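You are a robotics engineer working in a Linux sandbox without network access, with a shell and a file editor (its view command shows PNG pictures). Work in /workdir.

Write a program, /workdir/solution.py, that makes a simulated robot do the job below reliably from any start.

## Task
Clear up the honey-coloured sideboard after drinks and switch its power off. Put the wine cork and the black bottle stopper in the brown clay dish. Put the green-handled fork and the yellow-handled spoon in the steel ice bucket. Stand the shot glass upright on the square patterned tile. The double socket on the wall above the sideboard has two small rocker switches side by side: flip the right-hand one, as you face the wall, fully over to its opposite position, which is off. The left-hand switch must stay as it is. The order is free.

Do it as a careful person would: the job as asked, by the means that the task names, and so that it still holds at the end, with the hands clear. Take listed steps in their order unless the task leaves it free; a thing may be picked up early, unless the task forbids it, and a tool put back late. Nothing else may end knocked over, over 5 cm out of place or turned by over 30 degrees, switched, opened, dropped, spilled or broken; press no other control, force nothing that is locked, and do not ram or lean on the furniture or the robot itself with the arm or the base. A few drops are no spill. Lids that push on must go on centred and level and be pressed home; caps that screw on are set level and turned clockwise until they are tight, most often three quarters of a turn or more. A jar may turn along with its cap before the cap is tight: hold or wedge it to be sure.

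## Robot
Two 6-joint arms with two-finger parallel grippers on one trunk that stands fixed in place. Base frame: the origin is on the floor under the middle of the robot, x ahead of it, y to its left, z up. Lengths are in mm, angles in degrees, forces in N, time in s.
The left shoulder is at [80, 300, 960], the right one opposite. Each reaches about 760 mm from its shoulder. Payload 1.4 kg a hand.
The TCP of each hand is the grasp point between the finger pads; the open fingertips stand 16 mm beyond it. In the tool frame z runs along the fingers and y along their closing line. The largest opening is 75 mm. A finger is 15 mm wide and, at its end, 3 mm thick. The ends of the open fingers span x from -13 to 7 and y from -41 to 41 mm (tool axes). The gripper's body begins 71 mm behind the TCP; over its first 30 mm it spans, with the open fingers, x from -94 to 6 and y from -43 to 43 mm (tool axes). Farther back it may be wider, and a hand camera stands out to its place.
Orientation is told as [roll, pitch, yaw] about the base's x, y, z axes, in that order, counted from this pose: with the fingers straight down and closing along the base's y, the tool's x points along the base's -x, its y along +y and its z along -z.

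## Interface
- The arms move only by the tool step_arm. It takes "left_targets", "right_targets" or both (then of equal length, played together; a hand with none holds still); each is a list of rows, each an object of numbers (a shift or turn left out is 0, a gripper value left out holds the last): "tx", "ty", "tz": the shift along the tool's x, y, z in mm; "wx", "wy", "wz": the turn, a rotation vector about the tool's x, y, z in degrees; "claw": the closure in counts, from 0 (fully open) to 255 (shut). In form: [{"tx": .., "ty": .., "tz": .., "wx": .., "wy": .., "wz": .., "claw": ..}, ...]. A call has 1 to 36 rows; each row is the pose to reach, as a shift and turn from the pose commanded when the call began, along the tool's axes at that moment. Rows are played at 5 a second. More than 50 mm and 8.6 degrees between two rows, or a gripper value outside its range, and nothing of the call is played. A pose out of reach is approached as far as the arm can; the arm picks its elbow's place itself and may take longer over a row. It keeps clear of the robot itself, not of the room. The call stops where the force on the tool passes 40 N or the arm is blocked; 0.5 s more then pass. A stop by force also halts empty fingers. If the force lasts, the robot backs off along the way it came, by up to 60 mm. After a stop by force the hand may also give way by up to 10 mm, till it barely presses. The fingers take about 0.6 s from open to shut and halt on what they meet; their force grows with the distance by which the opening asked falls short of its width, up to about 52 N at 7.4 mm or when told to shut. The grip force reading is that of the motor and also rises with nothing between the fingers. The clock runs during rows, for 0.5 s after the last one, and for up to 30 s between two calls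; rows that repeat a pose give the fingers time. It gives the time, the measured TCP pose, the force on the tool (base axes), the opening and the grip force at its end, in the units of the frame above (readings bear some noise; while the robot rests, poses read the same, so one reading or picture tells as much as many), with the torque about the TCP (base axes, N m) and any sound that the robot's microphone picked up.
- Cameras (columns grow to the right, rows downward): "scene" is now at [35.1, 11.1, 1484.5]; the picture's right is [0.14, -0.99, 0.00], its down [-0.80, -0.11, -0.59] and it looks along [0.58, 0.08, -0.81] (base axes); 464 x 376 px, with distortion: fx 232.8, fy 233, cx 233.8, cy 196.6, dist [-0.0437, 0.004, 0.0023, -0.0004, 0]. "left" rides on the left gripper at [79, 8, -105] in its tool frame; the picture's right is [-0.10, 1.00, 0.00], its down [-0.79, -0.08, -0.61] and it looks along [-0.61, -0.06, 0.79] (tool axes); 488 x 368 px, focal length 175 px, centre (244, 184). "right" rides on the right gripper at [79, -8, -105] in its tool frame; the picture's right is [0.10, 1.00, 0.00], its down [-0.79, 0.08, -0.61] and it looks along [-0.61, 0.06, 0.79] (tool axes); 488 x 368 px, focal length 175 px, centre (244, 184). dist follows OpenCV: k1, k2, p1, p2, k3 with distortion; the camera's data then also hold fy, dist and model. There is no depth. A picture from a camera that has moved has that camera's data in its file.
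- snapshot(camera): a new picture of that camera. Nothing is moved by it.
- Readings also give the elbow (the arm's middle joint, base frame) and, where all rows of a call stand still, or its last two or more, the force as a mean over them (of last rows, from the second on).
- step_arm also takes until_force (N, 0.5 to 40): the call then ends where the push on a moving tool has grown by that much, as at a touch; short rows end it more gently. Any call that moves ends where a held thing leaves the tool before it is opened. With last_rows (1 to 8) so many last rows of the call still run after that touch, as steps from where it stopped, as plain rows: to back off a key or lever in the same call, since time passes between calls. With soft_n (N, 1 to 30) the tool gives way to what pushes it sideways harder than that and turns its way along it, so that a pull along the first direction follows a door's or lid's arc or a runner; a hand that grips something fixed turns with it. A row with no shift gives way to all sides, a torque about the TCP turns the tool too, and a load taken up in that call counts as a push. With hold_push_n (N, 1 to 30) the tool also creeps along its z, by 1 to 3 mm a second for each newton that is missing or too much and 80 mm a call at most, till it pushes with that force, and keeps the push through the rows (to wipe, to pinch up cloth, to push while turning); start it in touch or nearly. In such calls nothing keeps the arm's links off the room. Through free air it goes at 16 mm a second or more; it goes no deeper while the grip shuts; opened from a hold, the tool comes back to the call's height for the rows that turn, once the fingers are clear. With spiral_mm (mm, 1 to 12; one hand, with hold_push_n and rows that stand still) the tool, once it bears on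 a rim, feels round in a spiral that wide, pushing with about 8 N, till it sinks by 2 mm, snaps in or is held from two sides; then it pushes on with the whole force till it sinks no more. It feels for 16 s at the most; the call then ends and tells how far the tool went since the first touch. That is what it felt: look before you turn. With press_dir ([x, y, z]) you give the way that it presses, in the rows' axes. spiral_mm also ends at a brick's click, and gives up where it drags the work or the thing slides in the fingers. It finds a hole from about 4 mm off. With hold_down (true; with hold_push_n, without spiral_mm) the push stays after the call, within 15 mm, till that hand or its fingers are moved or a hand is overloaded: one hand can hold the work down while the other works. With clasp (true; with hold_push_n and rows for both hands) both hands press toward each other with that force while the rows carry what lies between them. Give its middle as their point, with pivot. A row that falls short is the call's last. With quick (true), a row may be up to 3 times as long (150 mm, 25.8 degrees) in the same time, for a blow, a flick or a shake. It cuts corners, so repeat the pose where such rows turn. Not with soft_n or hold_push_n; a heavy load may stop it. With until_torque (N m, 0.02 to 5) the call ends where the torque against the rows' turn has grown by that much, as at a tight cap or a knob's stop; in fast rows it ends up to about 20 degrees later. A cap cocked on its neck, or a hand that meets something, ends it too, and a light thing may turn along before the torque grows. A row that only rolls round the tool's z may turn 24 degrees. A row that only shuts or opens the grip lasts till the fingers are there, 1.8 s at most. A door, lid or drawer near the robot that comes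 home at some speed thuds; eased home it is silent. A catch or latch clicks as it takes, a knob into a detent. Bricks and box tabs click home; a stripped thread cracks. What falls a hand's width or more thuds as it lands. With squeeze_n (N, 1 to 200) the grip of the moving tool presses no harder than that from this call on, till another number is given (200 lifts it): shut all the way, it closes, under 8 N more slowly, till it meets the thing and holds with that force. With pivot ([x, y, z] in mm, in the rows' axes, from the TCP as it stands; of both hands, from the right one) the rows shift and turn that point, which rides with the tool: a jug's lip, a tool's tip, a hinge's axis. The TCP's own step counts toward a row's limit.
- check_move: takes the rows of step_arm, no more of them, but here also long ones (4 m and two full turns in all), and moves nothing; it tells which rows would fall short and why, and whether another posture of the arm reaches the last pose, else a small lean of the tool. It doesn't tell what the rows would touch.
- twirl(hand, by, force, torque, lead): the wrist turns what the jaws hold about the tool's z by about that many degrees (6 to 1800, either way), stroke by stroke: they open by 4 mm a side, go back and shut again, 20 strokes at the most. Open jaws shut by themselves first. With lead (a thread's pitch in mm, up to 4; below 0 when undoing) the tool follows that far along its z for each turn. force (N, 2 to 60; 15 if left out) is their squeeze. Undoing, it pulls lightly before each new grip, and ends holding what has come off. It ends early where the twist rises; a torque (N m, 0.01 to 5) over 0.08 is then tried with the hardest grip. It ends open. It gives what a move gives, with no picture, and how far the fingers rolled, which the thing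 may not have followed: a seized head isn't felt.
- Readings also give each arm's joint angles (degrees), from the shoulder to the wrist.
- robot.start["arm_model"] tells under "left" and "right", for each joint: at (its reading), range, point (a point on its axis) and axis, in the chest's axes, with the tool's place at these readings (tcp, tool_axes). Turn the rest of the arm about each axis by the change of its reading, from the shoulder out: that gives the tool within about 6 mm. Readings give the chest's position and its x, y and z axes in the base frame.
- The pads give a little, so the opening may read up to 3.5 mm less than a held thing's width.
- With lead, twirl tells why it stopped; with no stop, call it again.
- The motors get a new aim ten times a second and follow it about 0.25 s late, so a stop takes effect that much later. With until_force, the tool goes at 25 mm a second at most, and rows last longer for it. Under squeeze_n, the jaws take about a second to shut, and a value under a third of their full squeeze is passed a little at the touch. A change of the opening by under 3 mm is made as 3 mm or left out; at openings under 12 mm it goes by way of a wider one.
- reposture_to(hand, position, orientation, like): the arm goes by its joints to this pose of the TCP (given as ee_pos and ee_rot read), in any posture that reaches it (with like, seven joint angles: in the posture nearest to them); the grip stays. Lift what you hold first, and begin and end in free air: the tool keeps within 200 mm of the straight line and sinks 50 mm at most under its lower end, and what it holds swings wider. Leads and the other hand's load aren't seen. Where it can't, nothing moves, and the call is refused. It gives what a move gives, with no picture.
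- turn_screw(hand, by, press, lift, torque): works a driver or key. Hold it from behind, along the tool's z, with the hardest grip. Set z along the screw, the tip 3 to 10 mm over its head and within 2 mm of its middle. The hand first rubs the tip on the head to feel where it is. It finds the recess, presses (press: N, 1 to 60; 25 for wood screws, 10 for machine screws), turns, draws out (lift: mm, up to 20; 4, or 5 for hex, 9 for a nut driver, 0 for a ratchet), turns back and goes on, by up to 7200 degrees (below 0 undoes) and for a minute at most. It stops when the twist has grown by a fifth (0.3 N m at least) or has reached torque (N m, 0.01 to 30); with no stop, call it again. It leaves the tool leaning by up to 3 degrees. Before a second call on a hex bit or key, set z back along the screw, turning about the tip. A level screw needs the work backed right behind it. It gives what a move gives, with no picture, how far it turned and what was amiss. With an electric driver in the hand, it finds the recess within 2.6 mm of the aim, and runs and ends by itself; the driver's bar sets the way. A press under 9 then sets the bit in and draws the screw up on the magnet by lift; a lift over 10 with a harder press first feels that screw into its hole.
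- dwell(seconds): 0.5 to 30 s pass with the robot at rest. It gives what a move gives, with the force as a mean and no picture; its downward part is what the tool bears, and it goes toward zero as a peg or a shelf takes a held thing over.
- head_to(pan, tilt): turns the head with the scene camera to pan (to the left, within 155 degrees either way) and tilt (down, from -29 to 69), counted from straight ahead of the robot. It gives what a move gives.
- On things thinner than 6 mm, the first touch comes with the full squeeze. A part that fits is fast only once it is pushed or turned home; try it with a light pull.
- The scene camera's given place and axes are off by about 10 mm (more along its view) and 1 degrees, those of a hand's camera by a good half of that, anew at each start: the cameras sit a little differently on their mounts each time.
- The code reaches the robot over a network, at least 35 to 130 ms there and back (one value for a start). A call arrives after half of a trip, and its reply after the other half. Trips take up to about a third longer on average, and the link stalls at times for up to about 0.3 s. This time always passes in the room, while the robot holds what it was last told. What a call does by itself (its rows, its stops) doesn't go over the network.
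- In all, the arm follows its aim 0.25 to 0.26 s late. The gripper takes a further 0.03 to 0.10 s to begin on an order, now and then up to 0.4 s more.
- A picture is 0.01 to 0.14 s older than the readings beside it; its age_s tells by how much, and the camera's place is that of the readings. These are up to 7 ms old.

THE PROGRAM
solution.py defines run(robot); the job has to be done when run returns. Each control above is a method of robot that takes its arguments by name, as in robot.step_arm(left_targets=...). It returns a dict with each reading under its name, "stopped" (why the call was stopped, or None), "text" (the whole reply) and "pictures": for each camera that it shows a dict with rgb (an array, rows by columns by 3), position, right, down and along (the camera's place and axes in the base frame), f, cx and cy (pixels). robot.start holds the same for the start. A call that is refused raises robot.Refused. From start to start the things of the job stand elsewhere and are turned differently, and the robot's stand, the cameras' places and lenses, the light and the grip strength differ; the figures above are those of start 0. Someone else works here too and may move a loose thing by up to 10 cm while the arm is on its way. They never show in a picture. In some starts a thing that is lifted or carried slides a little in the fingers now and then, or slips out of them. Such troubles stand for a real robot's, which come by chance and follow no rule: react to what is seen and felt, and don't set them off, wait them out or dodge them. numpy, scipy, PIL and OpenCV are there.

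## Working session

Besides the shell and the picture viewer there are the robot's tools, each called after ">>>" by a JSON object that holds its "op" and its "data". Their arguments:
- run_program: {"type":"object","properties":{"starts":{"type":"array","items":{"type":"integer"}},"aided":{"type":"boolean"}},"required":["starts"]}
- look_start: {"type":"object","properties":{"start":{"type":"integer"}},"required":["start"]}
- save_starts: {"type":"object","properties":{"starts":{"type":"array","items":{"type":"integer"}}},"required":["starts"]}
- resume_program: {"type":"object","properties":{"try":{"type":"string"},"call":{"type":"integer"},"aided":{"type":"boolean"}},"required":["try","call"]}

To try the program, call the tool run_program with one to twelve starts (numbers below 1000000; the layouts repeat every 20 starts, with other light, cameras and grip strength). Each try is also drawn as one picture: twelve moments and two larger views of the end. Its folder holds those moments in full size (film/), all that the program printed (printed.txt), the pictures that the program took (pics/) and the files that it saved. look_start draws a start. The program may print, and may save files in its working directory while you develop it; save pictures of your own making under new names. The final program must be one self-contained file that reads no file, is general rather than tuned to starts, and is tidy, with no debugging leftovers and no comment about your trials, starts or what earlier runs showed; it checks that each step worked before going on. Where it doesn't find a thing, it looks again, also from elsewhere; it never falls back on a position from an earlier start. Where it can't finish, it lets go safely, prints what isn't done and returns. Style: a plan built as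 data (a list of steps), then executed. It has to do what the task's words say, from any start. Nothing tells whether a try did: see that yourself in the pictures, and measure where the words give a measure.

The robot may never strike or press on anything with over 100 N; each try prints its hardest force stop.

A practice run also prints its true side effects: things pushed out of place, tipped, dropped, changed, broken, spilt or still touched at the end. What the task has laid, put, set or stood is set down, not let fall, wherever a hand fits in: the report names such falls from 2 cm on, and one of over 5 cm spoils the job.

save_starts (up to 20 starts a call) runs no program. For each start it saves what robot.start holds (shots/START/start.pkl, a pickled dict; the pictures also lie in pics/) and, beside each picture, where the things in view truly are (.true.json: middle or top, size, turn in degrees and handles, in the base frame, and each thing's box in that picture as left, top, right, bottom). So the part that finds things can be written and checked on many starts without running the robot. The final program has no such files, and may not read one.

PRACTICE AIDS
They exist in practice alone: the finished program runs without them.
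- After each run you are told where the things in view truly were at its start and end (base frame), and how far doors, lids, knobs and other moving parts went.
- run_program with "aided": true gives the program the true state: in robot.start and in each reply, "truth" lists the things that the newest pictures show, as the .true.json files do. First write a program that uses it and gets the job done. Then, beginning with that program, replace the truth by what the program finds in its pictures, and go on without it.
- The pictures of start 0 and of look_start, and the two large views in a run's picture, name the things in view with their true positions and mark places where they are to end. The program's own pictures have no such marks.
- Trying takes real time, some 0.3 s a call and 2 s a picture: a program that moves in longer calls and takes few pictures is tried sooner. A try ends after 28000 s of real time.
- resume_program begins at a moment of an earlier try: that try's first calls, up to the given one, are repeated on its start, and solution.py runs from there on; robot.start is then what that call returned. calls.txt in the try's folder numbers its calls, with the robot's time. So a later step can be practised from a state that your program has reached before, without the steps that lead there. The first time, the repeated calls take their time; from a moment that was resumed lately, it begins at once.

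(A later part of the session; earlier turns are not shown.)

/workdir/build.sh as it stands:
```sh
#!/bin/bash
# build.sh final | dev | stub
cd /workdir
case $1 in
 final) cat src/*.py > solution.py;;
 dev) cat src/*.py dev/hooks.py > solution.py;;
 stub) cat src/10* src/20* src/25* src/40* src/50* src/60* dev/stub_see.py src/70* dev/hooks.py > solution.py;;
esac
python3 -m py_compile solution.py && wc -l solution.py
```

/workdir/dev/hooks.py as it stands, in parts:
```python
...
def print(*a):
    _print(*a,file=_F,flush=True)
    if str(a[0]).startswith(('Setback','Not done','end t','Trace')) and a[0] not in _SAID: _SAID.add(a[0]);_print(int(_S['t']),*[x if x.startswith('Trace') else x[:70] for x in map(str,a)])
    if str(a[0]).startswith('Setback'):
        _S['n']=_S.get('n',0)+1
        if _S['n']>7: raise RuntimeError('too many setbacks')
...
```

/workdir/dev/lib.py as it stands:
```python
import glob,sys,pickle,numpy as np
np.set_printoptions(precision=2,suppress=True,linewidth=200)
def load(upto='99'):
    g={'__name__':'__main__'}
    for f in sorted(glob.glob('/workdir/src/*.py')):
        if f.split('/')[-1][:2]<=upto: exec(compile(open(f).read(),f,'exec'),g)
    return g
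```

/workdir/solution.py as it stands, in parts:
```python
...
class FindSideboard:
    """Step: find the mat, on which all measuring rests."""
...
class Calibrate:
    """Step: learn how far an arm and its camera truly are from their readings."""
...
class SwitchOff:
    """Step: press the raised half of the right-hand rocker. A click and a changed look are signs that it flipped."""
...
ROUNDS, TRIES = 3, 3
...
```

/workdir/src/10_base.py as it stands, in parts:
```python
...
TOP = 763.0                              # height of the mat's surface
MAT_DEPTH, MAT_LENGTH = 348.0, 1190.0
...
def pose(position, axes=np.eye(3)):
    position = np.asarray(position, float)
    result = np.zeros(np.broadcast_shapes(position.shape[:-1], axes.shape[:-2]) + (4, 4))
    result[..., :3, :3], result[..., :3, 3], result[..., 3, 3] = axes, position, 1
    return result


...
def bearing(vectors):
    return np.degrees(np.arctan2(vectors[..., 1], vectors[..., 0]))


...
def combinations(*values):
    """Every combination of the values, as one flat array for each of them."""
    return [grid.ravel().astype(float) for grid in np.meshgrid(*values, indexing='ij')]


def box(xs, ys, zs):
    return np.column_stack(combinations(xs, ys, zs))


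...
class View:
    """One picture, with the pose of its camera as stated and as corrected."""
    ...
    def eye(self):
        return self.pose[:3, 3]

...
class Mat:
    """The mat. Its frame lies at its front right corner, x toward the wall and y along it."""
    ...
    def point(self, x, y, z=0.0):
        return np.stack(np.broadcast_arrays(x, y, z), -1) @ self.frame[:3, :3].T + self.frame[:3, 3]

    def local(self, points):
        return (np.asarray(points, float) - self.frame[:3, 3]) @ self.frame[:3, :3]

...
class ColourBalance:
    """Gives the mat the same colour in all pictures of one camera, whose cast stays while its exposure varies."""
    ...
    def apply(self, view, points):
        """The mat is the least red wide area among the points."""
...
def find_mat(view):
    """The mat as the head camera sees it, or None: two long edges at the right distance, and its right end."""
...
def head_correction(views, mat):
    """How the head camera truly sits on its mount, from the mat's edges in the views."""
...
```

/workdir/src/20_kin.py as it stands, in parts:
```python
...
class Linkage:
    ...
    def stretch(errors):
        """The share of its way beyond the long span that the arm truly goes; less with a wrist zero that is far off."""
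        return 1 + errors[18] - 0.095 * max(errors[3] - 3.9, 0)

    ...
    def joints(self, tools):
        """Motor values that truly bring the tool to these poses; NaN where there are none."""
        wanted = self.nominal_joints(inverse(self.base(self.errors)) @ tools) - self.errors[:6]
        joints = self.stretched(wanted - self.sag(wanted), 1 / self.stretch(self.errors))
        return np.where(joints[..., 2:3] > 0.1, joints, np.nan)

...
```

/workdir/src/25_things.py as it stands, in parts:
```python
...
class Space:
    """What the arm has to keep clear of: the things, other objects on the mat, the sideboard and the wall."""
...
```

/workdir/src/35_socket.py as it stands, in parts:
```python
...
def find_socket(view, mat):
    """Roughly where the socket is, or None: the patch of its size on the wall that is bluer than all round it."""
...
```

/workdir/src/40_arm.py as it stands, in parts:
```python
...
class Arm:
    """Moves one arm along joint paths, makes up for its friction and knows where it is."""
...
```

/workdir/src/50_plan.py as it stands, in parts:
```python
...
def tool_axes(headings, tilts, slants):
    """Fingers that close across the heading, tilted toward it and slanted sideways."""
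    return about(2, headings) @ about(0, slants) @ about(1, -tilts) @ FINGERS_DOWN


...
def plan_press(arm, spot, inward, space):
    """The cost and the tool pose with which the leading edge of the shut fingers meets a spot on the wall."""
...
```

View /workdir/view/m.png

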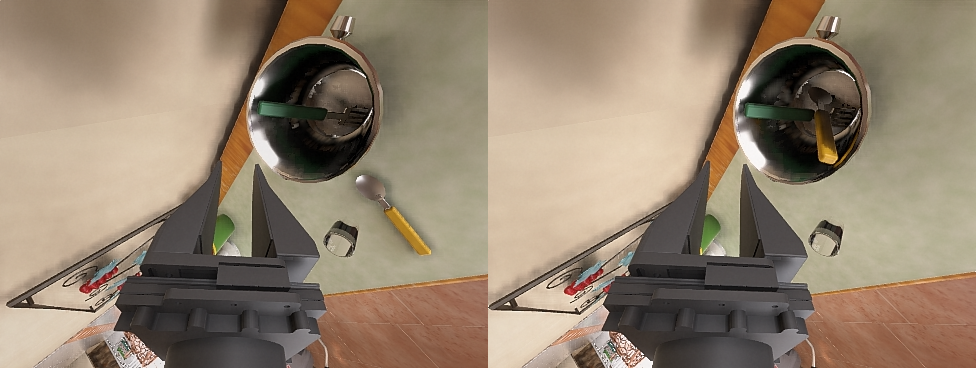

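```bash
cd /workdir; cat src/20_kin.py; sed -n 1,334p src/10_base.py
```

```text
# ---------------------------------------------------------------- the arm's model

class Linkage:
    """Kinematics of one arm, with the errors of its readings as learnt from its camera.

    Joint values are, in this order: swing, shoulder, elbow, wrist pitch, wrist yaw and roll.
    """

    JOINTS = [0, 1, 3, 4, 5, 6]
    SIGHTED_TIPS = np.array([[6.0, -39.3, 15.5], [6.0, 39.3, 15.5]])
    FLEX = np.array([0, 0.06, 0.04, 0.29, 0.1, 0])        # degrees per N m
    BASE_SAG = np.array([0, -0.76, 0])
    LONG_SPAN = 435.0                                     # from shoulder to wrist; beyond it the arm may fall short
    # Expected sizes of the errors: joint zeros, base shift, base turn, camera shift, camera turn, stretch.
    SPREAD = np.array([0.3, 0.3, 0.3, 3, 2.5, 3.5, 20, 15, 3, 0.25, 0.25, 1, 4, 4, 10, 0.5, 0.5, 0.5, 0.02])

    def __init__(self, start, side):
        model = start['arm_model'][side]
        chest = pose(start['chest position'], squared_up(np.array(start['chest axes']).T))
        points = carry(chest, model['point'])[self.JOINTS]
        axes = unit(np.array(model['axis'])[self.JOINTS] @ chest[:3, :3].T)
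        tool = chest @ pose(model['tcp'], squared_up(np.array(model['tool_axes']).T))
        wrist = points[5] + axes[5] * ((points[4] - points[5]) @ axes[5])
        self.shoulder = np.array([points[0, 0], points[0, 1], points[1, 2]])
        self.offset = np.linalg.norm(points[1] - self.shoulder)
        self.upper, self.fore, self.link = np.linalg.norm(np.diff([*points[1:4], wrist], axis=0), axis=1)
        self.wrist_in_tool = carry(inverse(tool), [wrist])[0]
        now = self.nominal_joints(tool)
        frames = about(2, now[0])
        signs = np.sign(np.sum(axes * [UP, *[frames[:, 1]] * 3, frames[:, 0], tool[:3, 2]], 1))
        ends = now[:, None] + signs[:, None] * (np.array(model['range']) - np.c_[model['at']])[self.JOINTS]
        self.low, self.high = ends.min(1), ends.max(1)
        self.stated_mount = inverse(tool) @ View(start['pictures'][side]).stated
        self.errors = np.zeros(len(self.SPREAD))
        self.sightings, self.tips = [], None

    def nominal_joints(self, tools):
        """Joint values for tool poses by the maker's model; NaN where the arm is too short."""
        wrist = tools[..., :3, 3] + tools[..., :3, :3] @ self.wrist_in_tool - self.shoulder
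        swing = bearing(wrist)
        axes = about(2, -swing) @ tools[..., :3, :3]
        lean = np.arctan2(axes[..., 0, 2], -axes[..., 2, 2])
        yaw = np.degrees(np.arcsin(np.clip(axes[..., 1, 2], -1, 1)))
        out = np.hypot(wrist[..., 0], wrist[..., 1]) - self.offset - self.link * np.sin(lean)
        rise = wrist[..., 2] + self.link * np.cos(lean)
        cosine = (out ** 2 + rise ** 2 - self.upper ** 2 - self.fore ** 2) / (2 * self.upper * self.fore)
        elbow = np.arccos(np.where(np.abs(cosine) <= 1, cosine, np.nan))
        shoulder = np.arctan2(out, rise) - np.arctan2(self.fore * np.sin(elbow), self.upper + self.fore * cosine)
        rest = FINGERS_DOWN @ about(0, -yaw) @ about(1, np.degrees(lean)) @ axes
        pitches = np.degrees([shoulder, elbow, np.pi - lean - shoulder - elbow])
        return np.stack([swing, *pitches, yaw, bearing(rest[..., 0])], -1)

    def skeleton(self, joints):
        """Shoulder, elbow and wrist pitch joint (..., 3, 3), and the tool pose, by the maker's model."""
        swing = about(2, joints[..., 0])
        pitches = np.radians(np.cumsum(joints[..., 1:4], -1))
        links = np.stack([np.sin(pitches), 0 * pitches, np.cos(pitches)], -1)
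        links = links * [[self.upper], [self.fore], [self.link]]
        flat = np.cumsum(np.concatenate([0 * links[..., :1, :] + [self.offset, 0, 0], links], -2), -2)
        points = flat @ np.swapaxes(swing, -1, -2) + self.shoulder
        axes = (swing @ about(1, np.degrees(pitches[..., 2]) - 180) @ about(0, joints[..., 4])
                @ FINGERS_DOWN @ about(2, joints[..., 5]))
        return points[..., :3, :], pose(points[..., 3, :] - axes @ self.wrist_in_tool, axes)

    def nominal_tool(self, joints):
        return self.skeleton(joints)[1]

    @staticmethod
    def gravity(joints):
        """Rough torque of the arm's own weight on each joint, in N m."""
        upper, fore, hand = np.moveaxis(np.radians(np.cumsum(joints[..., 1:4], -1)), -1, 0)
        yaw = np.radians(joints[..., 4])
        wrist = (0.9 + 0.6 * np.cos(yaw)) * np.sin(hand) + 0.18 * np.cos(hand)
        elbow = wrist + 5.1 * np.sin(fore)
        side = 0.6 * np.sin(yaw) * np.cos(hand)
        return np.stack([0 * yaw, elbow + 8.2 * np.sin(upper), elbow, wrist, side, 0 * yaw], -1)

    def sag(self, joints):
        """How far the links hang beyond their motors."""
        return self.gravity(joints) * self.FLEX

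    @staticmethod
    def stretch(errors):
        """The share of its way beyond the long span that the arm truly goes; less with a wrist zero that is far off."""
        return 1 + errors[18] - 0.095 * max(errors[3] - 3.9, 0)

    def stretched(self, joints, share):
        """The joint values with the way beyond the long span scaled by the share."""
        squares, product = self.upper ** 2 + self.fore ** 2, 2 * self.upper * self.fore
        span = np.sqrt(squares + product * np.cos(np.radians(joints[..., 2:3])))
        cosine = ((span + (share - 1) * np.maximum(span - self.LONG_SPAN, 0)) ** 2 - squares) / product
        bend = np.degrees(np.arccos(np.minimum(cosine, 1))) - joints[..., 2:3]
        part = self.fore / (self.upper + self.fore)
        return joints + bend * [0, -part, 1, part - 1, 0, 0]

    def links(self, joints, errors):
        """Where the joints truly stand when the motors stand at these values."""
        return self.stretched(joints, self.stretch(errors)) + errors[:6] + self.sag(joints)

    def base(self, errors):
        return pose(self.shoulder + errors[6:9], turn(errors[9:12] + self.BASE_SAG)) @ pose(-self.shoulder)

    def mount(self, errors=None):
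        errors = self.errors if errors is None else errors
        return self.stated_mount @ pose(errors[12:15], turn(errors[15:18]))

    def tool(self, joints, errors=None):
        """Where the tool truly is when the motors stand at these values."""
        errors = self.errors if errors is None else errors
        return self.base(errors) @ self.nominal_tool(self.links(joints, errors))

    def bones(self, joints):
        return carry(self.base(self.errors), self.skeleton(self.links(joints, self.errors))[0])

    def joints(self, tools):
        """Motor values that truly bring the tool to these poses; NaN where there are none."""
        wanted = self.nominal_joints(inverse(self.base(self.errors)) @ tools) - self.errors[:6]
        joints = self.stretched(wanted - self.sag(wanted), 1 / self.stretch(self.errors))
        return np.where(joints[..., 2:3] > 0.1, joints, np.nan)

    def slack(self, joints):
        """How many degrees the tightest joint is from its end; negative where out of reach."""
        return np.nan_to_num(np.minimum(joints - self.low, self.high - joints).min(-1), nan=-90.0)

    def place_view(self, view):
        view.pose = self.tool(view.joints) @ self.mount()

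    def learn(self, mat):
        """Fits the errors to all sightings of the mat's edges and of the fingertips."""
        if not self.sightings:
            return
        joints, edges, rays = (np.array(column) for column in zip(*self.sightings))

        def misfit(scaled):
            errors = scaled * self.SPREAD
            mount = self.mount(errors)
            parts = [np.sum(mat.edge_planes(edges, self.tool(joints, errors) @ mount) * rays, 1) / 0.002]
            if self.tips is not None:
                parts.append((unit(carry(inverse(mount), self.SIGHTED_TIPS)) - self.tips).ravel() / 0.001)
            return np.concatenate(parts)

        scaled = self.errors / self.SPREAD
        for softness in (30, 6, 1.5):
            for _ in range(3):
                weights = 1 / np.sqrt(1 + (misfit(scaled) / softness) ** 2)
                weights[len(edges):] = 1
                scaled = least_squares(lambda x: np.r_[misfit(x) * weights, x], scaled, max_nfev=3).x
        self.errors = scaled * self.SPREAD
        return np.abs(misfit(scaled))
"""Clear the sideboard and switch off the right-hand socket switch.

The green mat is the reference for everything: the head camera and both arms are calibrated on its edges.
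Things are found with the head camera, measured again with a hand camera just before they are touched, and
each step is checked by sight and by the grip. Lengths are in mm, angles in degrees.
"""
import copy
from dataclasses import dataclass, replace

import cv2
import numpy as np
from scipy import ndimage
from scipy.optimize import least_squares
from scipy.spatial import cKDTree
from scipy.spatial.transform import Rotation

TOP = 763.0                              # height of the mat's surface
MAT_DEPTH, MAT_LENGTH = 348.0, 1190.0
UP = np.array([0.0, 0.0, 1.0])
FINGERS_DOWN = np.diag([-1.0, 1.0, -1.0])
FULL_OPEN = 75.0
MAT_COLOUR = np.array([168.0, 176.0, 155.0])   # every picture is balanced so that the mat has this colour


class Setback(Exception):
    """A step did not work out; it may be tried again after a fresh look."""


# ---------------------------------------------------------------- geometry

def turn(vector):
    return Rotation.from_rotvec(vector, degrees=True).as_matrix()


def turn_vector(matrix):
    return Rotation.from_matrix(matrix).as_rotvec(degrees=True)


def about(axis, angles):
    """Rotation matrices about the x, y or z axis (0, 1, 2)."""
    angles = np.radians(angles)
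    i, j = (axis + 1) % 3, (axis + 2) % 3
    matrix = np.zeros(np.shape(angles) + (3, 3))
    matrix[..., axis, axis] = 1
    matrix[..., i, i] = matrix[..., j, j] = np.cos(angles)
    matrix[..., j, i] = np.sin(angles)
    matrix[..., i, j] = -np.sin(angles)
    return matrix


def pose(position, axes=np.eye(3)):
    position = np.asarray(position, float)
    result = np.zeros(np.broadcast_shapes(position.shape[:-1], axes.shape[:-2]) + (4, 4))
    result[..., :3, :3], result[..., :3, 3], result[..., 3, 3] = axes, position, 1
    return result


def inverse(poses):
    axes = np.swapaxes(poses[..., :3, :3], -1, -2)
    return pose(-(axes @ poses[..., :3, 3:])[..., 0], axes)


def carry(poses, points):
    """The points (n by 3) as seen from outside each of the poses."""
    return np.asarray(points, float) @ np.swapaxes(poses[..., :3, :3], -1, -2) + poses[..., None, :3, 3]


def shifted(poses, shift):
    return pose(poses[..., :3, 3] + shift, poses[..., :3, :3])


def unit(vectors):
    return vectors / np.maximum(np.linalg.norm(vectors, axis=-1, keepdims=True), 1e-9)


def apart(point, other):
    """The distance between two points as seen from above."""
    return np.linalg.norm((point - other)[:2])


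def heading(angles):
    angles = np.radians(angles)
    return np.stack([np.cos(angles), np.sin(angles), np.zeros_like(angles)], -1)


def bearing(vectors):
    return np.degrees(np.arctan2(vectors[..., 1], vectors[..., 0]))


def wrap(angles):
    return (angles + 180) % 360 - 180


def combinations(*values):
    """Every combination of the values, as one flat array for each of them."""
    return [grid.ravel().astype(float) for grid in np.meshgrid(*values, indexing='ij')]


def box(xs, ys, zs):
    return np.column_stack(combinations(xs, ys, zs))


def squared_up(axes):
    left, _, right = np.linalg.svd(axes)
    return left @ right


def sample(image, pixels):
    """The image's values at the pixels (..., 2), interpolated."""
    if image.ndim == 3:
        return np.stack([sample(image[..., c], pixels) for c in range(image.shape[2])], -1)
    return ndimage.map_coordinates(image, [pixels[..., 1], pixels[..., 0]], order=1, mode='nearest')


# ---------------------------------------------------------------- cameras

class View:
    """One picture, with the pose of its camera as stated and as corrected."""

    def __init__(self, picture):
        self.rgb = picture['rgb'].astype(np.float32)
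        axes = np.column_stack([picture['right'], picture['down'], picture['along']])
        self.stated = self.pose = pose(picture['position'], squared_up(axes))
        self.focal = np.array([picture['f'], picture.get('fy', picture['f'])], float)
        self.centre = np.array([picture['cx'], picture['cy']], float) - 0.5
        self.distortion = np.array(picture.get('dist', np.zeros(5)), float)
        self.hidden = np.zeros(self.rgb.shape[:2], bool)

    @property
    def eye(self):
        return self.pose[:3, 3]

    def project(self, points):
        local = (np.asarray(points, float) - self.eye) @ self.pose[:3, :3]
        depth = np.maximum(local[..., 2], 1.0)
        x, y = local[..., 0] / depth, local[..., 1] / depth
        if self.distortion.any():
            k1, k2, p1, p2, k3 = self.distortion
            r = np.minimum(x * x + y * y, 3.0)
            gain = 1 + r * (k1 + r * (k2 + r * k3))
            x, y = (x * gain + 2 * p1 * x * y + p2 * (r + 2 * x * x),
                    y * gain + 2 * p2 * x * y + p1 * (r + 2 * y * y))
        return np.stack([x, y], -1) * self.focal + self.centre

    def rays(self, pixels):
        """Unit rays through the pixels, in the camera's own axes."""
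        flat = (np.asarray(pixels, float).reshape(-1, 1, 2) - self.centre) / self.focal
        flat = cv2.undistortPoints(flat, np.eye(3), self.distortion)[:, 0]
        return unit(np.column_stack([flat, np.ones(len(flat))]))

    def on_plane(self, pixels, point, normal=UP):
        rays = self.rays(pixels) @ self.pose[:3, :3].T
        return self.eye + rays * ((point - self.eye) @ normal / (rays @ normal))[:, None]

    def shows(self, pixels):
        """Which of the pixels lie in the picture and are not covered by the robot."""
        height, width = self.hidden.shape
        u, v = np.moveaxis(np.rint(np.clip(pixels, -1, 2000)).astype(int), -1, 0)
        inside = (u >= 1) & (v >= 1) & (u < width - 1) & (v < height - 1)
        return inside & ~self.hidden[np.clip(v, 0, height - 1), np.clip(u, 0, width - 1)]


class Mat:
    """The mat. Its frame lies at its front right corner, x toward the wall and y along it."""

    def __init__(self, corner, yaw):
        self.frame = pose([corner[0], corner[1], TOP], about(2, yaw))
        self.inward, self.along = self.frame[:3, 0], self.frame[:3, 1]
        self.edge_points = carry(self.frame, [[0, 0, 0], [MAT_DEPTH, 0, 0], [0, 0, 0]])
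        self.edge_ways = np.array([self.along, self.along, self.inward])
        self.edge_outsides = np.array([-self.inward, self.inward, -self.along])

    def point(self, x, y, z=0.0):
        return np.stack(np.broadcast_arrays(x, y, z), -1) @ self.frame[:3, :3].T + self.frame[:3, 3]

    def local(self, points):
        return (np.asarray(points, float) - self.frame[:3, 3]) @ self.frame[:3, :3]

    def border_distance(self, points):
        """How far inside the mat's outline the points lie."""
        x, y, _ = np.moveaxis(self.local(points), -1, 0)
        return np.minimum(np.minimum(x, MAT_DEPTH - x), np.minimum(y, MAT_LENGTH - y))

    def edge_planes(self, edges, cameras):
        """Normals of the planes through each camera and edge, in the camera's axes."""
        normals = unit(np.cross(self.edge_points[edges] - cameras[..., :3, 3], self.edge_ways[edges]))
        return (normals[..., None, :] @ cameras[..., :3, :3])[..., 0, :]

    def sight_edges(self, view, tolerance):
        """Finds the mat's edges near where they are expected; gives (edge, ray) twice for each one seen."""
        pixels, outward = border_pixels(view)
        if len(pixels) < 20:
            return []
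        rays = view.rays(pixels)
        across = unit(np.cross(rays, view.rays(pixels + outward[:, ::-1] * [-1, 1])))
        across *= np.sign(np.sum(across * view.rays(pixels + outward), 1))[:, None]
        chance, sightings = np.random.default_rng(0), []
        for edge in range(3):
            plane = self.edge_planes(edge, view.pose)
            plane *= np.sign(plane @ (self.edge_outsides[edge] @ view.pose[:3, :3]))
            near = rays[(np.abs(rays @ plane) < np.radians(tolerance)) & (across @ plane > 0.93)]
            if len(near) < 25:
                continue
            trials = np.cross(*near[chance.integers(len(near), size=(2, 300))])
            trials = unit(trials[np.linalg.norm(trials, axis=1) > 0.05])
            trials = trials[np.abs(trials @ plane) > np.cos(np.radians(tolerance + 1))]
            if not len(trials):
                continue
            fitting = np.abs(trials @ near.T) < 0.004
            line = near[fitting[fitting.sum(1).argmax()]]
            if len(line) >= 25:
                middle = line.mean(0)
                _, spread, ways = np.linalg.svd(line - middle, full_matrices=False)
                half = ways[0] * spread[0] / np.sqrt(len(line))
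                sightings += [(edge, middle + half), (edge, middle - half)]
        return sightings


def tints(rgb):
    """Brightness, red over green and green over blue, as logarithms that are zero for the mat."""
    red, green, blue = np.moveaxis(np.log((np.maximum(rgb, 0) + 4) / (MAT_COLOUR + 4)), -1, 0)
    return np.stack([(red + green + blue) / 3, red - green, green - blue], -1)


def looks_like_mat(rgb):
    return (np.abs(tints(rgb)) < [0.7, 0.075, 0.14]).all(-1)


class ColourBalance:
    """Gives the mat the same colour in all pictures of one camera, whose cast stays while its exposure varies."""

    def __init__(self):
        self.history = []

    def apply(self, view, points):
        """The mat is the least red wide area among the points."""
        pixels = view.project(points)
        colours = sample(cv2.GaussianBlur(view.rgb, (0, 0), 1.5), pixels[view.shows(pixels)])
        colours = colours[(colours.min(1) > 60) & (colours.max(1) < 250)]
        if len(colours) >= 60:
            hues = tints(colours)[:, 1:]
            low, high = np.percentile(hues[:, 0], [8, 25])
            hue = np.median(hues[(hues[:, 0] >= low) & (hues[:, 0] <= high)], 0)
            alike = (np.abs(hues - hue) < [0.05, 0.09]).all(1)
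            if alike.sum() >= 40:
                self.history.append(np.log(MAT_COLOUR / np.median(colours[alike], 0)))
        if self.history:
            usual = np.median(self.history, 0)
            view.rgb *= np.exp(self.history[-1] if np.ptp(self.history[-1] - usual) < 0.07 else usual)


def border_pixels(view):
    """Pixels where the mat's colour turns into that of wood, with the direction toward the wood."""
    smooth = cv2.GaussianBlur(view.rgb, (0, 0), 0.8)
    warmth = smooth[..., 0] - smooth[..., 1] / 2 - smooth[..., 2] / 2
    slope = np.dstack([cv2.Sobel(warmth, cv2.CV_32F, 1, 0), cv2.Sobel(warmth, cv2.CV_32F, 0, 1)]) / 8
    strength = np.linalg.norm(slope, axis=2)
    v, u = np.nonzero(strength > 5)
    pixels, outward = np.column_stack([u, v]).astype(float), unit(slope[v, u])
    before, here, after = sample(strength, pixels - outward), strength[v, u], sample(strength, pixels + outward)
    keep = ((here >= before) & (here > after) & (tints(sample(smooth, pixels + 2.5 * outward))[:, 1] > 0.17)
            & looks_like_mat(sample(smooth, pixels - 3 * outward))
            & looks_like_mat(sample(smooth, pixels - 6 * outward)))
    peak = 0.5 * (before - after) / np.minimum(before - 2 * here + after, -1e-6)
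    return (pixels + peak[:, None] * outward)[keep], outward[keep]


def find_fingertips(views, expected):
    """The pixels of both open fingertips: the ends of the dark shape that stays put in all the views."""
    zoom = 4
    steady = np.percentile([view.rgb.max(2) for view in views], 80, axis=0).astype(np.float32)
    tips = []
    for u, v in np.rint(expected).astype(int):
        left, top = u - 35, v - 35
        patch = cv2.resize(steady[top:v + 45, left:u + 35], None, fx=zoom, fy=zoom, interpolation=cv2.INTER_CUBIC)
        level = (np.percentile(patch[50 * zoom:], 10) + np.median(patch[:45 * zoom])) / 2
        labels, _ = ndimage.label(patch < level)
        roots = labels[-1][labels[-1] > 0]
        if not len(roots):
            return None
        finger = labels == np.bincount(roots).argmax()
        row = np.nonzero(finger.any(1))[0][0]
        columns = np.nonzero(finger[min(row + 2 * zoom, len(finger) - 1)])[0]
        if row == 0 or len(columns) > 10 * zoom:
            return None
        tips.append([left + (columns.mean() + 0.5) / zoom - 0.5, top + row / zoom - 0.5])
    return np.array(tips)


def densest(values, width):
    """How many of the values lie in the fullest stretch of this width, and the middle of that."""
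    values = np.sort(np.r_[values, 0])
    counts = np.searchsorted(values, values + width) - np.arange(len(values))
    return counts.max(), values[counts.argmax()] + width / 2


def find_mat(view):
    """The mat as the head camera sees it, or None: two long edges at the right distance, and its right end."""
    pixels, outward = border_pixels(view)
    if len(pixels) < 100:
        return None
    points = view.on_plane(pixels, TOP * UP)
    ways = view.on_plane(pixels + outward, TOP * UP) - points
    fits = []
    for yaw in np.arange(-30, 30.1, 0.5):
        (x, y, _), (backward, leftward, _) = (points @ about(2, yaw)).T, (ways @ about(2, yaw)).T
        count, front = densest(x - MAT_DEPTH * (backward > 0), 12)
        end = densest(y[(leftward < 0) & (x > front + 20) & (x < front + MAT_DEPTH - 20)], 12)[1]
        fits.append((count, *about(2, yaw)[:2, :2] @ [front, end], yaw))
    guess = np.array(max(fits)[1:])
    for tolerance in (4, 2):
        sightings = Mat(guess[:2], guess[2]).sight_edges(view, tolerance)
        if len(sightings) < 6:
            return None
        edges, rays = (np.array(column) for column in zip(*sightings))
        guess = least_squares(lambda g: np.sum(Mat(g[:2], g[2]).edge_planes(edges, view.pose) * rays, 1) * 500, guess).x
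    return Mat(guess[:2], guess[2])


def head_correction(views, mat):
    """How the head camera truly sits on its mount, from the mat's edges in the views."""
    spread = np.array([10, 10, 14, 1, 1, 1])
    sightings = [(view.stated, edge, ray) for view in views for edge, ray in mat.sight_edges(view, 3)]
    if not sightings:
        return np.eye(4)
    stated, edges, rays = (np.array(column) for column in zip(*sightings))

    def correction(scaled):
        return pose((scaled * spread)[:3], turn((scaled * spread)[3:]))

    def misfit(scaled):
        return np.r_[np.sum(mat.edge_planes(edges, stated @ correction(scaled)) * rays, 1) / 0.0007, scaled]

    return correction(least_squares(misfit, np.zeros(6), loss='soft_l1', f_scale=2).x)
```

```bash
cd /workdir; ls runs/014_start108/pics | head -12; ls runs/014_start108; cat > dev/t30.py <<'E'
import sys,json,glob
from lib import *
from PIL import Image
g=load();globals().update({k:v for k,v in g.items() if k!='__name__'})
def pic(path):
    j=json.load(open(path+'.json'));j['rgb']=np.array(Image.open(path+'.png').convert('RGB'));return j
for run in sorted(glob.glob('/workdir/runs/014_start*')):
    fs=sorted(glob.glob(run+'/pics/*_scene.png'))
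    fs=[f[:-4] for f in fs]
    bal=ColourBalance()
    out=[]
    for f in fs[:8]: out.append(f.split('/')[-1])
    print(run,out)
    break
print(json.load(open(fs[1]+'.json')))
E
cd dev; export OMP_NUM_THREADS=1 OPENBLAS_NUM_THREADS=1; python3 t30.py; head -20 ../runs/014_start108/calls.txt; grep -h "socket" ../runs/01[013]*/debug.txt | head -0; for r in ../runs/01[013]*; do echo $r $(grep socket $r/debug.txt | head -1); done
```

```text
000_left.json
000_left.png
000_right.json
000_right.png
000_scene.json
000_scene.png
005_scene.json
005_scene.png
007_scene.json
007_scene.png
008_scene.json
008_scene.png
calls.txt
film
film.png
pics
printed.txt
solution.py
/workdir/runs/014_start100 ['000_scene', '005_scene', '007_scene', '008_scene', '009_scene', '032_scene', '056_scene', '075_scene']
{'position': [40.3, 7.4, 1490.5], 'right': [0.0854, -0.9963, 0.0], 'down': [-0.7636, -0.0654, -0.6424], 'along': [0.6401, 0.0549, -0.7664], 'f': 259.0, 'cx': 233.8, 'cy': 196.6, 'fy': 259.1, 'dist': [-0.0437, 0.004, 0.0023, -0.0004, 0], 'model': 'radial', 'age_s': 0.02}
1 4.6 s step_arm
2 9.2 s step_arm
3 10.5 s head_to
4 10.6 s snapshot
5 11.9 s head_to
6 12.0 s snapshot
7 12.1 s snapshot
8 12.3 s snapshot
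9 18.7 s step_arm
10 18.8 s snapshot
11 23.3 s step_arm
12 23.4 s snapshot
13 26.5 s step_arm
14 26.6 s snapshot
15 29.4 s step_arm
16 29.5 s snapshot
17 32.2 s step_arm
18 32.3 s snapshot
19 35.6 s step_arm
20 35.7 s snapshot
../runs/010_start1 430 #48 socket [427.4 -55.9 303.9] 1 7.0
../runs/010_start17 497 #52 socket [ 427.1 -213.4 306.1] 1 7.0
../runs/010_start3 604 #55 socket [ 425.7 -117.8 305.5] 1 7.0
../runs/010_start6 597 #57 socket [427.7 76.5 304. ] 1 7.0
../runs/010_start7 397 #48 socket [ 427.3 -119.6 304.8] 1 7.0
../runs/010_start8 510 #52 socket [427.2 -55.4 304.8] 1 7.0
../runs/011_start0 391 #48 socket [428.1 63.1 303.2] 1 7.0
../runs/011_start10 417 #54 socket [ 424.1 -197.1 303.5] 1 7.0
../runs/011_start11 446 #52 socket [426.2 44.1 305.2] 1 7.0
../runs/011_start12 430 #51 socket [426.7 -8. 305.4] 1 7.0
../runs/011_start4 432 #51 socket [426. -15.1 305. ] 1 7.0
../runs/011_start9 505 #58 socket [425.7 -59.1 304.7] 1 7.0
../runs/013_start13 415 #48 socket [426.8 38.6 304.4] 1 7.0
../runs/013_start14 387 #48 socket [426.3 -57.3 304.9] 1 7.0
../runs/013_start15 385 #48 socket [427.7 94.4 303.2] 1 7.0
../runs/013_start16 398 #48 socket [427.7 -2.7 304.8] 1 7.0
../runs/013_start18 421 #51 socket [428.9 124.6 303.4] 1 7.0
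../runs/013_start19 404 #48 socket [462.3 -58.4 304.8] 1 7.0
```

```bash
cd /workdir; cat > dev/t30.py <<'E'
import sys,json,glob
from lib import *
from PIL import Image
g=load();globals().update({k:v for k,v in g.items() if k!='__name__'})
def pic(path):
    j=json.load(open(path+'.json'));j['rgb']=np.array(Image.open(path+'.png').convert('RGB'));return j
for run in sorted(glob.glob('/workdir/runs/014_start*'))+sorted(glob.glob('/workdir/runs/01[013]_start*')):
    fs=[f[:-4] for f in sorted(glob.glob(run+'/pics/*_scene.png'))][1:]
    bal=ColourBalance();corr=np.eye(4);mat=None
    def hv(f):
        v=View(pic(f));v.pose=v.stated@corr
        bal.apply(v,box(np.arange(350, 750, 10), np.arange(-300, 700, 10), [TOP]) if mat is None else mat.point(*combinations(np.arange(20, MAT_DEPTH - 10, 8), np.arange(20, MAT_LENGTH / 2, 8))))
        return v
    v=hv(fs[0]);mat=find_mat(v);corr=head_correction([v,hv(fs[1])],mat)
    s=find_socket(hv(fs[2]),mat)
    print(run[-12:],'mat',mat.frame[:2,3],round(bearing(mat.inward),1),'socket',s,mat.local(s))
E
cd dev; export OMP_NUM_THREADS=1 OPENBLAS_NUM_THREADS=1; python3 t30.py; python3 - <<'E'
import json,glob
for s in range(20):
    for f in glob.glob(f'/workdir/shots/{s}/**/*scene*.true.json',recursive=True):
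        T=json.load(open(f));T=T if isinstance(T,list) else T.get('things',T)
        d={t['name']:t for t in T}
        m=d.get('green table protector');w=d.get('fourth socket switch')
        print(s,m and m['centre'],w and w.get('centre',w))
E
```

```text
014_start100 mat [ 328.53 -149.94] -1.3 socket [ 769.74 -100.17 1061.  ] [440.   59.5 298. ]
014_start101 mat [ 356.25 -117.01] -0.1 socket [ 786.12 -181.37 1067.  ] [430.  -63.5 304. ]
014_start102 mat [ 363.99 -335.03] 0.5 socket [ 793.14 -244.41 1073.  ] [430.   86.5 310. ]
014_start103 mat [ 360.87 -175.02] -0.9 socket [ 798.82 -308.45 1064.  ] [ 440.  -126.5  301. ]
014_start104 mat [ 289.8  -225.83] -0.4 socket [ 719.65 -247.57 1070.  ] [430.  -18.5 307. ]
014_start105 mat [ 331.39 -196.8 ] -0.9 socket [ 820.33 -268.04 1067.  ] [490.  -63.5 304. ]
014_start106 mat [ 334.57 -365.19] 0.1 socket [ 774.4  -298.59 1058.  ] [440.   65.5 295. ]
014_start107 mat [299.97 173.41] 0.9 socket [ 731.83   56.59 1070.  ] [ 430.  -123.5  307. ]
014_start108 mat [400.09 -87.84] 0.3 socket [ 840.38 -149.24 1064.  ] [440.  -63.5 301. ]
014_start109 mat [ 354.29 -220.69] 0.4 socket [ 794.73 -281.1  1058.  ] [440.  -63.5 295. ]
s/010_start1 mat [ 347.87 -137.55] -0.5 socket [ 777.38 -201.44 1067.  ] [430.  -60.5 304. ]
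/010_start17 mat [ 302.48 -127.44] -0.9 socket [ 729.13 -353.39 1064.  ] [ 430.  -219.5  301. ]
s/010_start3 mat [ 332.44 -167.74] -0.3 socket [ 771.63 -302.87 1061.  ] [ 440.  -132.5  298. ]
s/010_start6 mat [ 363.58 -382.49] -0.5 socket [ 784.26 -308.8  1079.  ] [420.   77.5 316. ]
s/010_start7 mat [312.93 167.17] -0.4 socket [ 721.98   43.48 1091.  ] [ 410.  -120.5  328. ]
s/010_start8 mat [393.52 -97.84] -0.5 socket [ 822.94 -162.31 1070.  ] [430.  -60.5 307. ]
s/011_start0 mat [ 342.93 -169.51] 0.4 socket [ 782.47 -103.85 1064.  ] [440.   62.5 301. ]
/011_start10 mat [ 438.   -130.38] 0.5 socket [ 859.6  -310.17 1085.  ] [ 420.  -183.5  322. ]
/011_start11 mat [ 345.76 -219.09] -0.8 socket [ 786.24 -186.52 1061.  ] [440.   38.5 298. ]
/011_start12 mat [ 285.86 -221.5 ] 0.5 socket [ 725.98 -232.97 1061.  ] [440.  -15.5 298. ]
s/011_start4 mat [ 298.74 -225.28] 0.5 socket [ 728.89 -239.89 1070.  ] [430.  -18.5 307. ]
s/011_start9 mat [ 339.31 -228.97] 1.8 socket [ 770.97 -276.2  1070.  ] [430.  -60.5 307. ]
/013_start13 mat [ 300.19 -173.47] 0.2 socket [ 730.05 -133.38 1067.  ] [430.   38.5 304. ]
/013_start14 mat [ 361.   -242.47] 0.3 socket [ 781.27 -301.06 1076.  ] [420.  -60.5 313. ]
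/013_start15 mat [ 294.48 -336.98] 0.1 socket [ 724.33 -246.78 1067.  ] [430.   89.5 304. ]
/013_start16 mat [ 366.34 -308.56] 0.1 socket [ 796.34 -308.14 1073.  ] [430.   -0.5 310. ]
/013_start18 mat [ 277.34 -233.29] -0.9 socket [ 719.3  -114.88 1064.  ] [440.  125.5 301. ]
/013_start19 mat [ 355.75 -189.36] -0.6 socket [ 825.11 -257.38 1067.  ] [470.  -63.5 304. ]
0 [526.0, 433.0, 761.0] [779.0, -115.0, 1067.0]
1 [526.0, 455.0, 761.0] [779.0, -215.0, 1067.0]
2 [526.0, 261.0, 761.0] None
3 [526.0, 417.0, 761.0] None
4 [476.0, 363.0, 761.0] [729.0, -265.0, 1067.0]
5 [526.0, 405.0, 761.0] [829.0, -265.0, 1067.0]
6 [526.0, 219.0, 761.0] None
7 None [729.0, 35.0, 1067.0]
8 [576.0, 505.0, 761.0] None
9 [526.0, 355.0, 761.0] None
10 [576.0, 485.0, 761.0] None
11 [526.0, 354.0, 761.0] [779.0, -215.0, 1067.0]
12 [476.0, 355.0, 761.0] [729.0, -265.0, 1067.0]
13 [476.0, 407.0, 761.0] [729.0, -165.0, 1067.0]
14 [526.0, 355.0, 761.0] None
15 [476.0, 251.0, 761.0] None
16 [526.0, 299.0, 761.0] [779.0, -315.0, 1067.0]
17 [476.0, 460.0, 761.0] [729.0, -365.0, 1067.0]
18 [476.0, 372.0, 761.0] [729.0, -115.0, 1067.0]
19 [541.0, 405.0, 761.0] None
```

```bash
cd /workdir; ./build.sh dev; cat >> solution.py <<'E'
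PLAN=[FindSideboard(), Calibrate(0), Calibrate(1), SwitchOff()];ROUNDS=1;TRIES=1
_so=SwitchOff.carry_out
def _so2(s,job):
    pickle.dump([a.linkage.errors for a in job.arms],open('errors.pkl','wb'))
    _so(s,job)
SwitchOff.carry_out=_so2
E
grep -h " cal " runs/010_start8/debug.txt runs/011_start10/debug.txt runs/013_start19/debug.txt; grep -A40 " switch" runs/010_start8/debug.txt | head -50
```

```text
1970 solution.py
44 cal left 42 tips True [ -2.4   1.9  -0.4 -14.   -6.1   2.1  -4.    3.7  -6.9] res [0.2 0.9 2.6]
80 cal right 42 tips True [ 0.2 -1.1  0.6 -7.9 -2.8 -0.4  6.4  1.5 -1.6] res [0.4 1.3 3.8]
41 cal left 44 tips True [  2.5  -0.4   1.2  43.5 -22.5  -0.2  -3.    3.9   2.5] res [0.4 1.3 2.4]
76 cal right 44 tips True [  5.7  -1.2  -1.3  62.6 -17.1  -2.7 -10.9  -7.1  14.1] res [0.6 1.4 3. ]
41 cal left 42 tips True [ -1.3  -1.1   4.3 -11.8   3.4   0.9  -7.3   3.   13. ] res [0.4 1.3 3.3]
78 cal right 42 tips True [ 1.4  0.7  0.5 -4.1  2.2  0.7  3.5  1.8  7.7] res [0.4 1.2 2.2]
501 switch
  510 #52 socket [427.2 -55.4 304.8] 1 7.0
   press [ 739.6 -173.  1070.4] [-10.8  -1.8   0.7] False
  512 #53 socket [427.8 -58.2 303.9] 1 7.0
   press [ 765.  -177.  1068.4] [-7.8 -0.8  0. ] False
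  514 #54 socket [428.  -58.2 304. ] 1 7.0
  516 #55 socket [428.  -58.2 304.3] 1 7.0
516 switch
   press [ 798.4 -178.3 1073.3] [-11.7  -1.3  -0.1] False
   press [ 799.7 -178.9 1073.2] [-10.6  -1.3  -0.2] False
   press [ 801.4 -178.7 1073.4] [-12.1  -1.5  -0.2] False
   press [ 802.1 -178.5 1073.2] [-15.   -1.9  -0.4] False
  SOUND heard click
   press [ 803.4 -178.6 1074. ] [-13.7  -2.   -0.3] True
  531 #56 socket [427.8 -58.3 305.6] -1 -7.0
531 survey
  539 #57 scene dish 1,-1 | cket 3,1 | tile 7,2 | pper 4,-0 | poon -288,804 | cork 1,1 | lass 7,3  in: fork
Setback: no way to take the spoon
539 survey
  539 #58 scene dish 1,-1 | cket 2,1 | tile 6,1 | pper 4,-0 | poon -288,803 | cork 1,-2 | lass 7,3  in: fork
Setback: no way to take the spoon
539 survey
  539 #59 scene dish 1,-1 | cket 3,1 | tile 7,1 | pper 3,-1 | poon -289,804 | cork 2,1 | lass 7,3  in: fork
Setback: no way to take the spoon
539 survey
  539 #60 scene dish 1,-1 | cket 2,1 | tile 6,1 | pper 3,-1 | poon -288,804 | cork 2,1 | lass 7,3  in: fork
Setback: no way to take the spoon
539 survey
  539 #61 scene dish 1,-1 | cket 2,0 | tile 6,1 | pper 4,-0 | poon -288,803 | cork 2,-1 | lass 7,3  in: fork
Setback: no way to take the spoon
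539 survey
  539 #62 scene dish 1,-1 | cket 2,0 | tile 6,1 | pper 4,-0 | poon -288,803 | cork 1,-2 | lass 7,3  in: fork
Setback: no way to take the spoon
539 survey
  539 #63 scene dish 1,-1 | cket 2,0 | tile 6,1 | pper 4,-0 | poon -288,802 | cork 2,0 | lass 7,3  in: fork
Not done: put the spoon in the ice bucket
end t 539.1 cpu 114
```

>>> {"op": "run_program", "data": {"starts": [108], "aided": true}}

```text
start 108: the program ran to its end; ended at 91 s after 46 calls; force stops 0; side effects: none; picture: runs/015_start108/film.png
truly, at the start (base frame, mm): wine cork middle [550.0, -70.0, 774.0], turned 0.0 degrees; clay cazuela middle [690.0, -30.0, 780.0], turned 0.0 degrees; bottle stopper middle [550.0, 20.0, 783.0], turned 0.0 degrees; tapas fork middle [510.0, 110.0, 767.0], turned 90.0 degrees; ice bucket middle [670.0, 170.0, 822.0], turned 0.0 degrees; coffee spoon middle [530.0, 200.0, 767.0], turned 90.0 degrees; shot glass middle [530.0, 290.0, 791.0], turned 0.0 degrees; tile coaster middle [650.0, 340.0, 767.0], turned 0.0 degrees; fourth socket switch middle [829.0, -165.0, 1067.0], turned to 7.0 degrees (shut -7.0, open 7.0); third socket switch middle [829.0, -135.0, 1067.0], turned to -7.0 degrees (shut -7.0, open 7.0); green table protector middle [576.0, 505.0, 761.0], turned 0.0 degrees; bar drawer middle [558.0, 430.0, 623.0], slid to 0.0 (shut 0.0, open 291.0); picnic drawer middle [558.0, 20.0, 623.0], slid to 0.0 (shut 0.0, open 291.0)
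truly, at the end (base frame, mm): wine cork middle [550.0, -70.0, 774.0], turned 0.0 degrees; clay cazuela middle [690.0, -30.0, 780.0], turned 0.0 degrees; bottle stopper middle [550.0, 20.0, 783.0], turned 0.0 degrees; tapas fork middle [510.0, 110.0, 767.0], turned 90.0 degrees; ice bucket middle [670.0, 170.0, 822.0], turned 0.0 degrees; coffee spoon middle [530.0, 200.0, 767.0], turned 90.0 degrees; shot glass middle [530.0, 290.0, 791.0], turned 0.0 degrees; tile coaster middle [650.0, 340.0, 767.0], turned 0.0 degrees; fourth socket switch middle [829.0, -165.0, 1067.0], turned to 7.0 degrees (shut -7.0, open 7.0); third socket switch middle [829.0, -135.0, 1067.0], turned to -7.0 degrees (shut -7.0, open 7.0)
truly, parts that move: fourth socket switch turns from -7 (shut) to 7 (open) degrees: 7 at the start, 7 to 7 on the way, 7 at the end; third socket switch turns from -7 (shut) to 7 (open) degrees: -7 at the start, -7 to -7 on the way, -7 at the end; bar drawer slides from 0 (shut) to 291 (open) mm: 0 at the start, 0 to 0 on the way, 0 at the end; picnic drawer slides from 0 (shut) to 291 (open) mm: 0 at the start, 0 to 0 on the way, 0 at the end
88 Setback: the switch is out of reach
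88 Not done: flip the right-hand switch
88 end t 88.2 cpu 14
```

```bash
cd /workdir; cat runs/015_start108/debug.txt; cat > dev/t31.py <<'E'
import sys,json,glob
from lib import *
g=load();globals().update({k:v for k,v in g.items() if k!='__name__'})
start=pickle.load(open('/workdir/shots/8/start.pkl','rb'))
class R: pass
r=R();r.start=start
errs=pickle.load(open('/workdir/runs/015_start108/errors.pkl','rb'))
L=pickle.load(open('/workdir/runs/015_start108/log.pkl','rb'))[-1]
mat=Mat(L['mat'][:2,3],bearing(L['mat'][:3,0]))
for i,side in enumerate(('left','right')):
    a=Arm(r,side);a.linkage.errors=errs[i];k=a.linkage
    print(side,errs[i],k.stretch(errs[i]),k.upper,k.fore,k.link,k.offset,k.wrist_in_tool,k.low,k.high,k.shoulder)
    sp=Space(mat,430,[],[])
    for x in (415,420,427,432,440,450):
        spot=mat.point(x-4,-58-15,304)
        print(x,spot,plan_press(a,spot,mat.inward,sp)[0],end=' | ')
        for tilt in (70,76,84,90,96,102,108,114):
            hs=np.arange(-40,41,5.);axes=tool_axes(hs+bearing(mat.inward),tilt+0*hs,0*hs)
            e=np.array([5.5 if tilt>90 else -3.5,0,16]);t=pose(spot+2*mat.inward-axes@e,axes)
            j=k.joints(t);el=np.nan_to_num(j[:,2]);b=el.argmax();print(f'{tilt}:{el[b]:.0f}@{hs[b]:.0f}',end=' ')
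        print()
E
cd dev; export OMP_NUM_THREADS=1 OPENBLAS_NUM_THREADS=1; python3 t31.py
```

```text
12 survey
  12 #3 scene dish -0,-0 | cket 2,-0 | tile 2,-0 | pper -1,0 | fork 1,-1 | poon 1,-3 | cork 2,1 | lass 3,-0  in:
43 cal left 42 tips True [ -2.4   1.9  -0.5 -13.3  -1.2   1.8   6.1   0.9   9.3] res [0.3 0.7 1.5]
43 survey
  48 #12 scene dish -0,-0 | cket 2,-0 | tile 2,-1 | pper -1,0 | fork 1,-1 | poon 1,-3 | cork 2,1 | lass 3,-0  in:
80 cal right 42 tips True [ 0.2 -1.   0.4  0.8  2.8 -0.4  2.2  2.8 -1.7] res [0.4 1.2 2.5]
80 survey
  88 #21 scene dish -0,-0 | cket 1,-1 | tile 2,-1 | pper -1,0 | fork 1,-1 | poon 1,-3 | cork 2,1 | lass 3,-0  in:
88 switch
Setback: the switch is out of reach
88 survey
  88 #22 scene dish -0,-0 | cket 1,-1 | tile 2,-1 | pper -1,0 | fork 1,-1 | poon 1,-3 | cork 2,1 | lass 2,-0  in:
Not done: flip the right-hand switch
end t 88.2 cpu 14
left [ -0.    -0.2   -0.02  -2.4    1.9   -0.5  -13.28  -1.25   1.83  -0.1    0.18  -0.05   6.14   0.91   9.33   0.3   -0.14   0.03   0.  ] 1.0 263.99140137512063 252.26737799406408 74.03020832087998 20.000249998437518 [ -43.93   -0.03 -166.27] [-173.01  -88.02  -11.75  -74.23  -88.   -118.  ] [147.99 117.98 161.25 101.77  88.   118.  ] [ 60.2 300.  960. ]
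415 [ 811.43 -158.88 1067.  ] inf | 70:0@-40 76:0@-40 84:0@-40 90:0@-40 96:0@-40 102:0@-40 108:0@-40 114:0@-40 
420 [ 816.43 -158.85 1067.  ] inf | 70:0@-40 76:0@-40 84:0@-40 90:0@-40 96:0@-40 102:0@-40 108:0@-40 114:0@-40 
427 [ 823.43 -158.82 1067.  ] inf | 70:0@-40 76:0@-40 84:0@-40 90:0@-40 96:0@-40 102:0@-40 108:0@-40 114:0@-40 
432 [ 828.43 -158.8  1067.  ] inf | 70:0@-40 76:0@-40 84:0@-40 90:0@-40 96:0@-40 102:0@-40 108:0@-40 114:0@-40 
440 [ 836.43 -158.76 1067.  ] inf | 70:0@-40 76:0@-40 84:0@-40 90:0@-40 96:0@-40 102:0@-40 108:0@-40 114:0@-40 
450 [ 846.43 -158.71 1067.  ] inf | 70:0@-40 76:0@-40 84:0@-40 90:0@-40 96:0@-40 102:0@-40 108:0@-40 114:0@-40 
right [ 0.03 -0.08  0.05  0.16 -0.99  0.37  0.82  2.77 -0.37  0.01  0.14  0.3   2.15  2.84 -1.68  0.    0.17 -0.45  0.  ] 1.0 263.99087105428464 252.2112210033487 74.02449198748918 20.000249998437518 [ -43.96   -0.   -166.33] [-148.01  -88.    -11.76  -74.23  -88.   -118.01] [172.99 118.   161.24 101.77  88.   117.99] [  60.2 -300.   960. ]
415 [ 811.43 -158.88 1067.  ] 0.3899261787514807 | 70:0@-40 76:0@-40 84:0@-40 90:17@10 96:27@10 102:33@10 108:35@10 114:34@10 
420 [ 816.43 -158.85 1067.  ] 0.7861578529829467 | 70:0@-40 76:0@-40 84:0@-40 90:7@10 96:22@10 102:29@10 108:31@10 114:30@10 
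427 [ 823.43 -158.82 1067.  ] 1.7082973502585088 | 70:0@-40 76:0@-40 84:0@-40 90:0@-40 96:12@10 102:22@10 108:25@10 114:24@10 
432 [ 828.43 -158.8  1067.  ] 3.0626184960091667 | 70:0@-40 76:0@-40 84:0@-40 90:0@-40 96:0@-40 102:16@10 108:20@10 114:18@10 
440 [ 836.43 -158.76 1067.  ] inf | 70:0@-40 76:0@-40 84:0@-40 90:0@-40 96:0@-40 102:0@-40 108:3@10 114:0@-40 
450 [ 846.43 -158.71 1067.  ] inf | 70:0@-40 76:0@-40 84:0@-40 90:0@-40 96:0@-40 102:0@-40 108:0@-40 114:0@-40 
```

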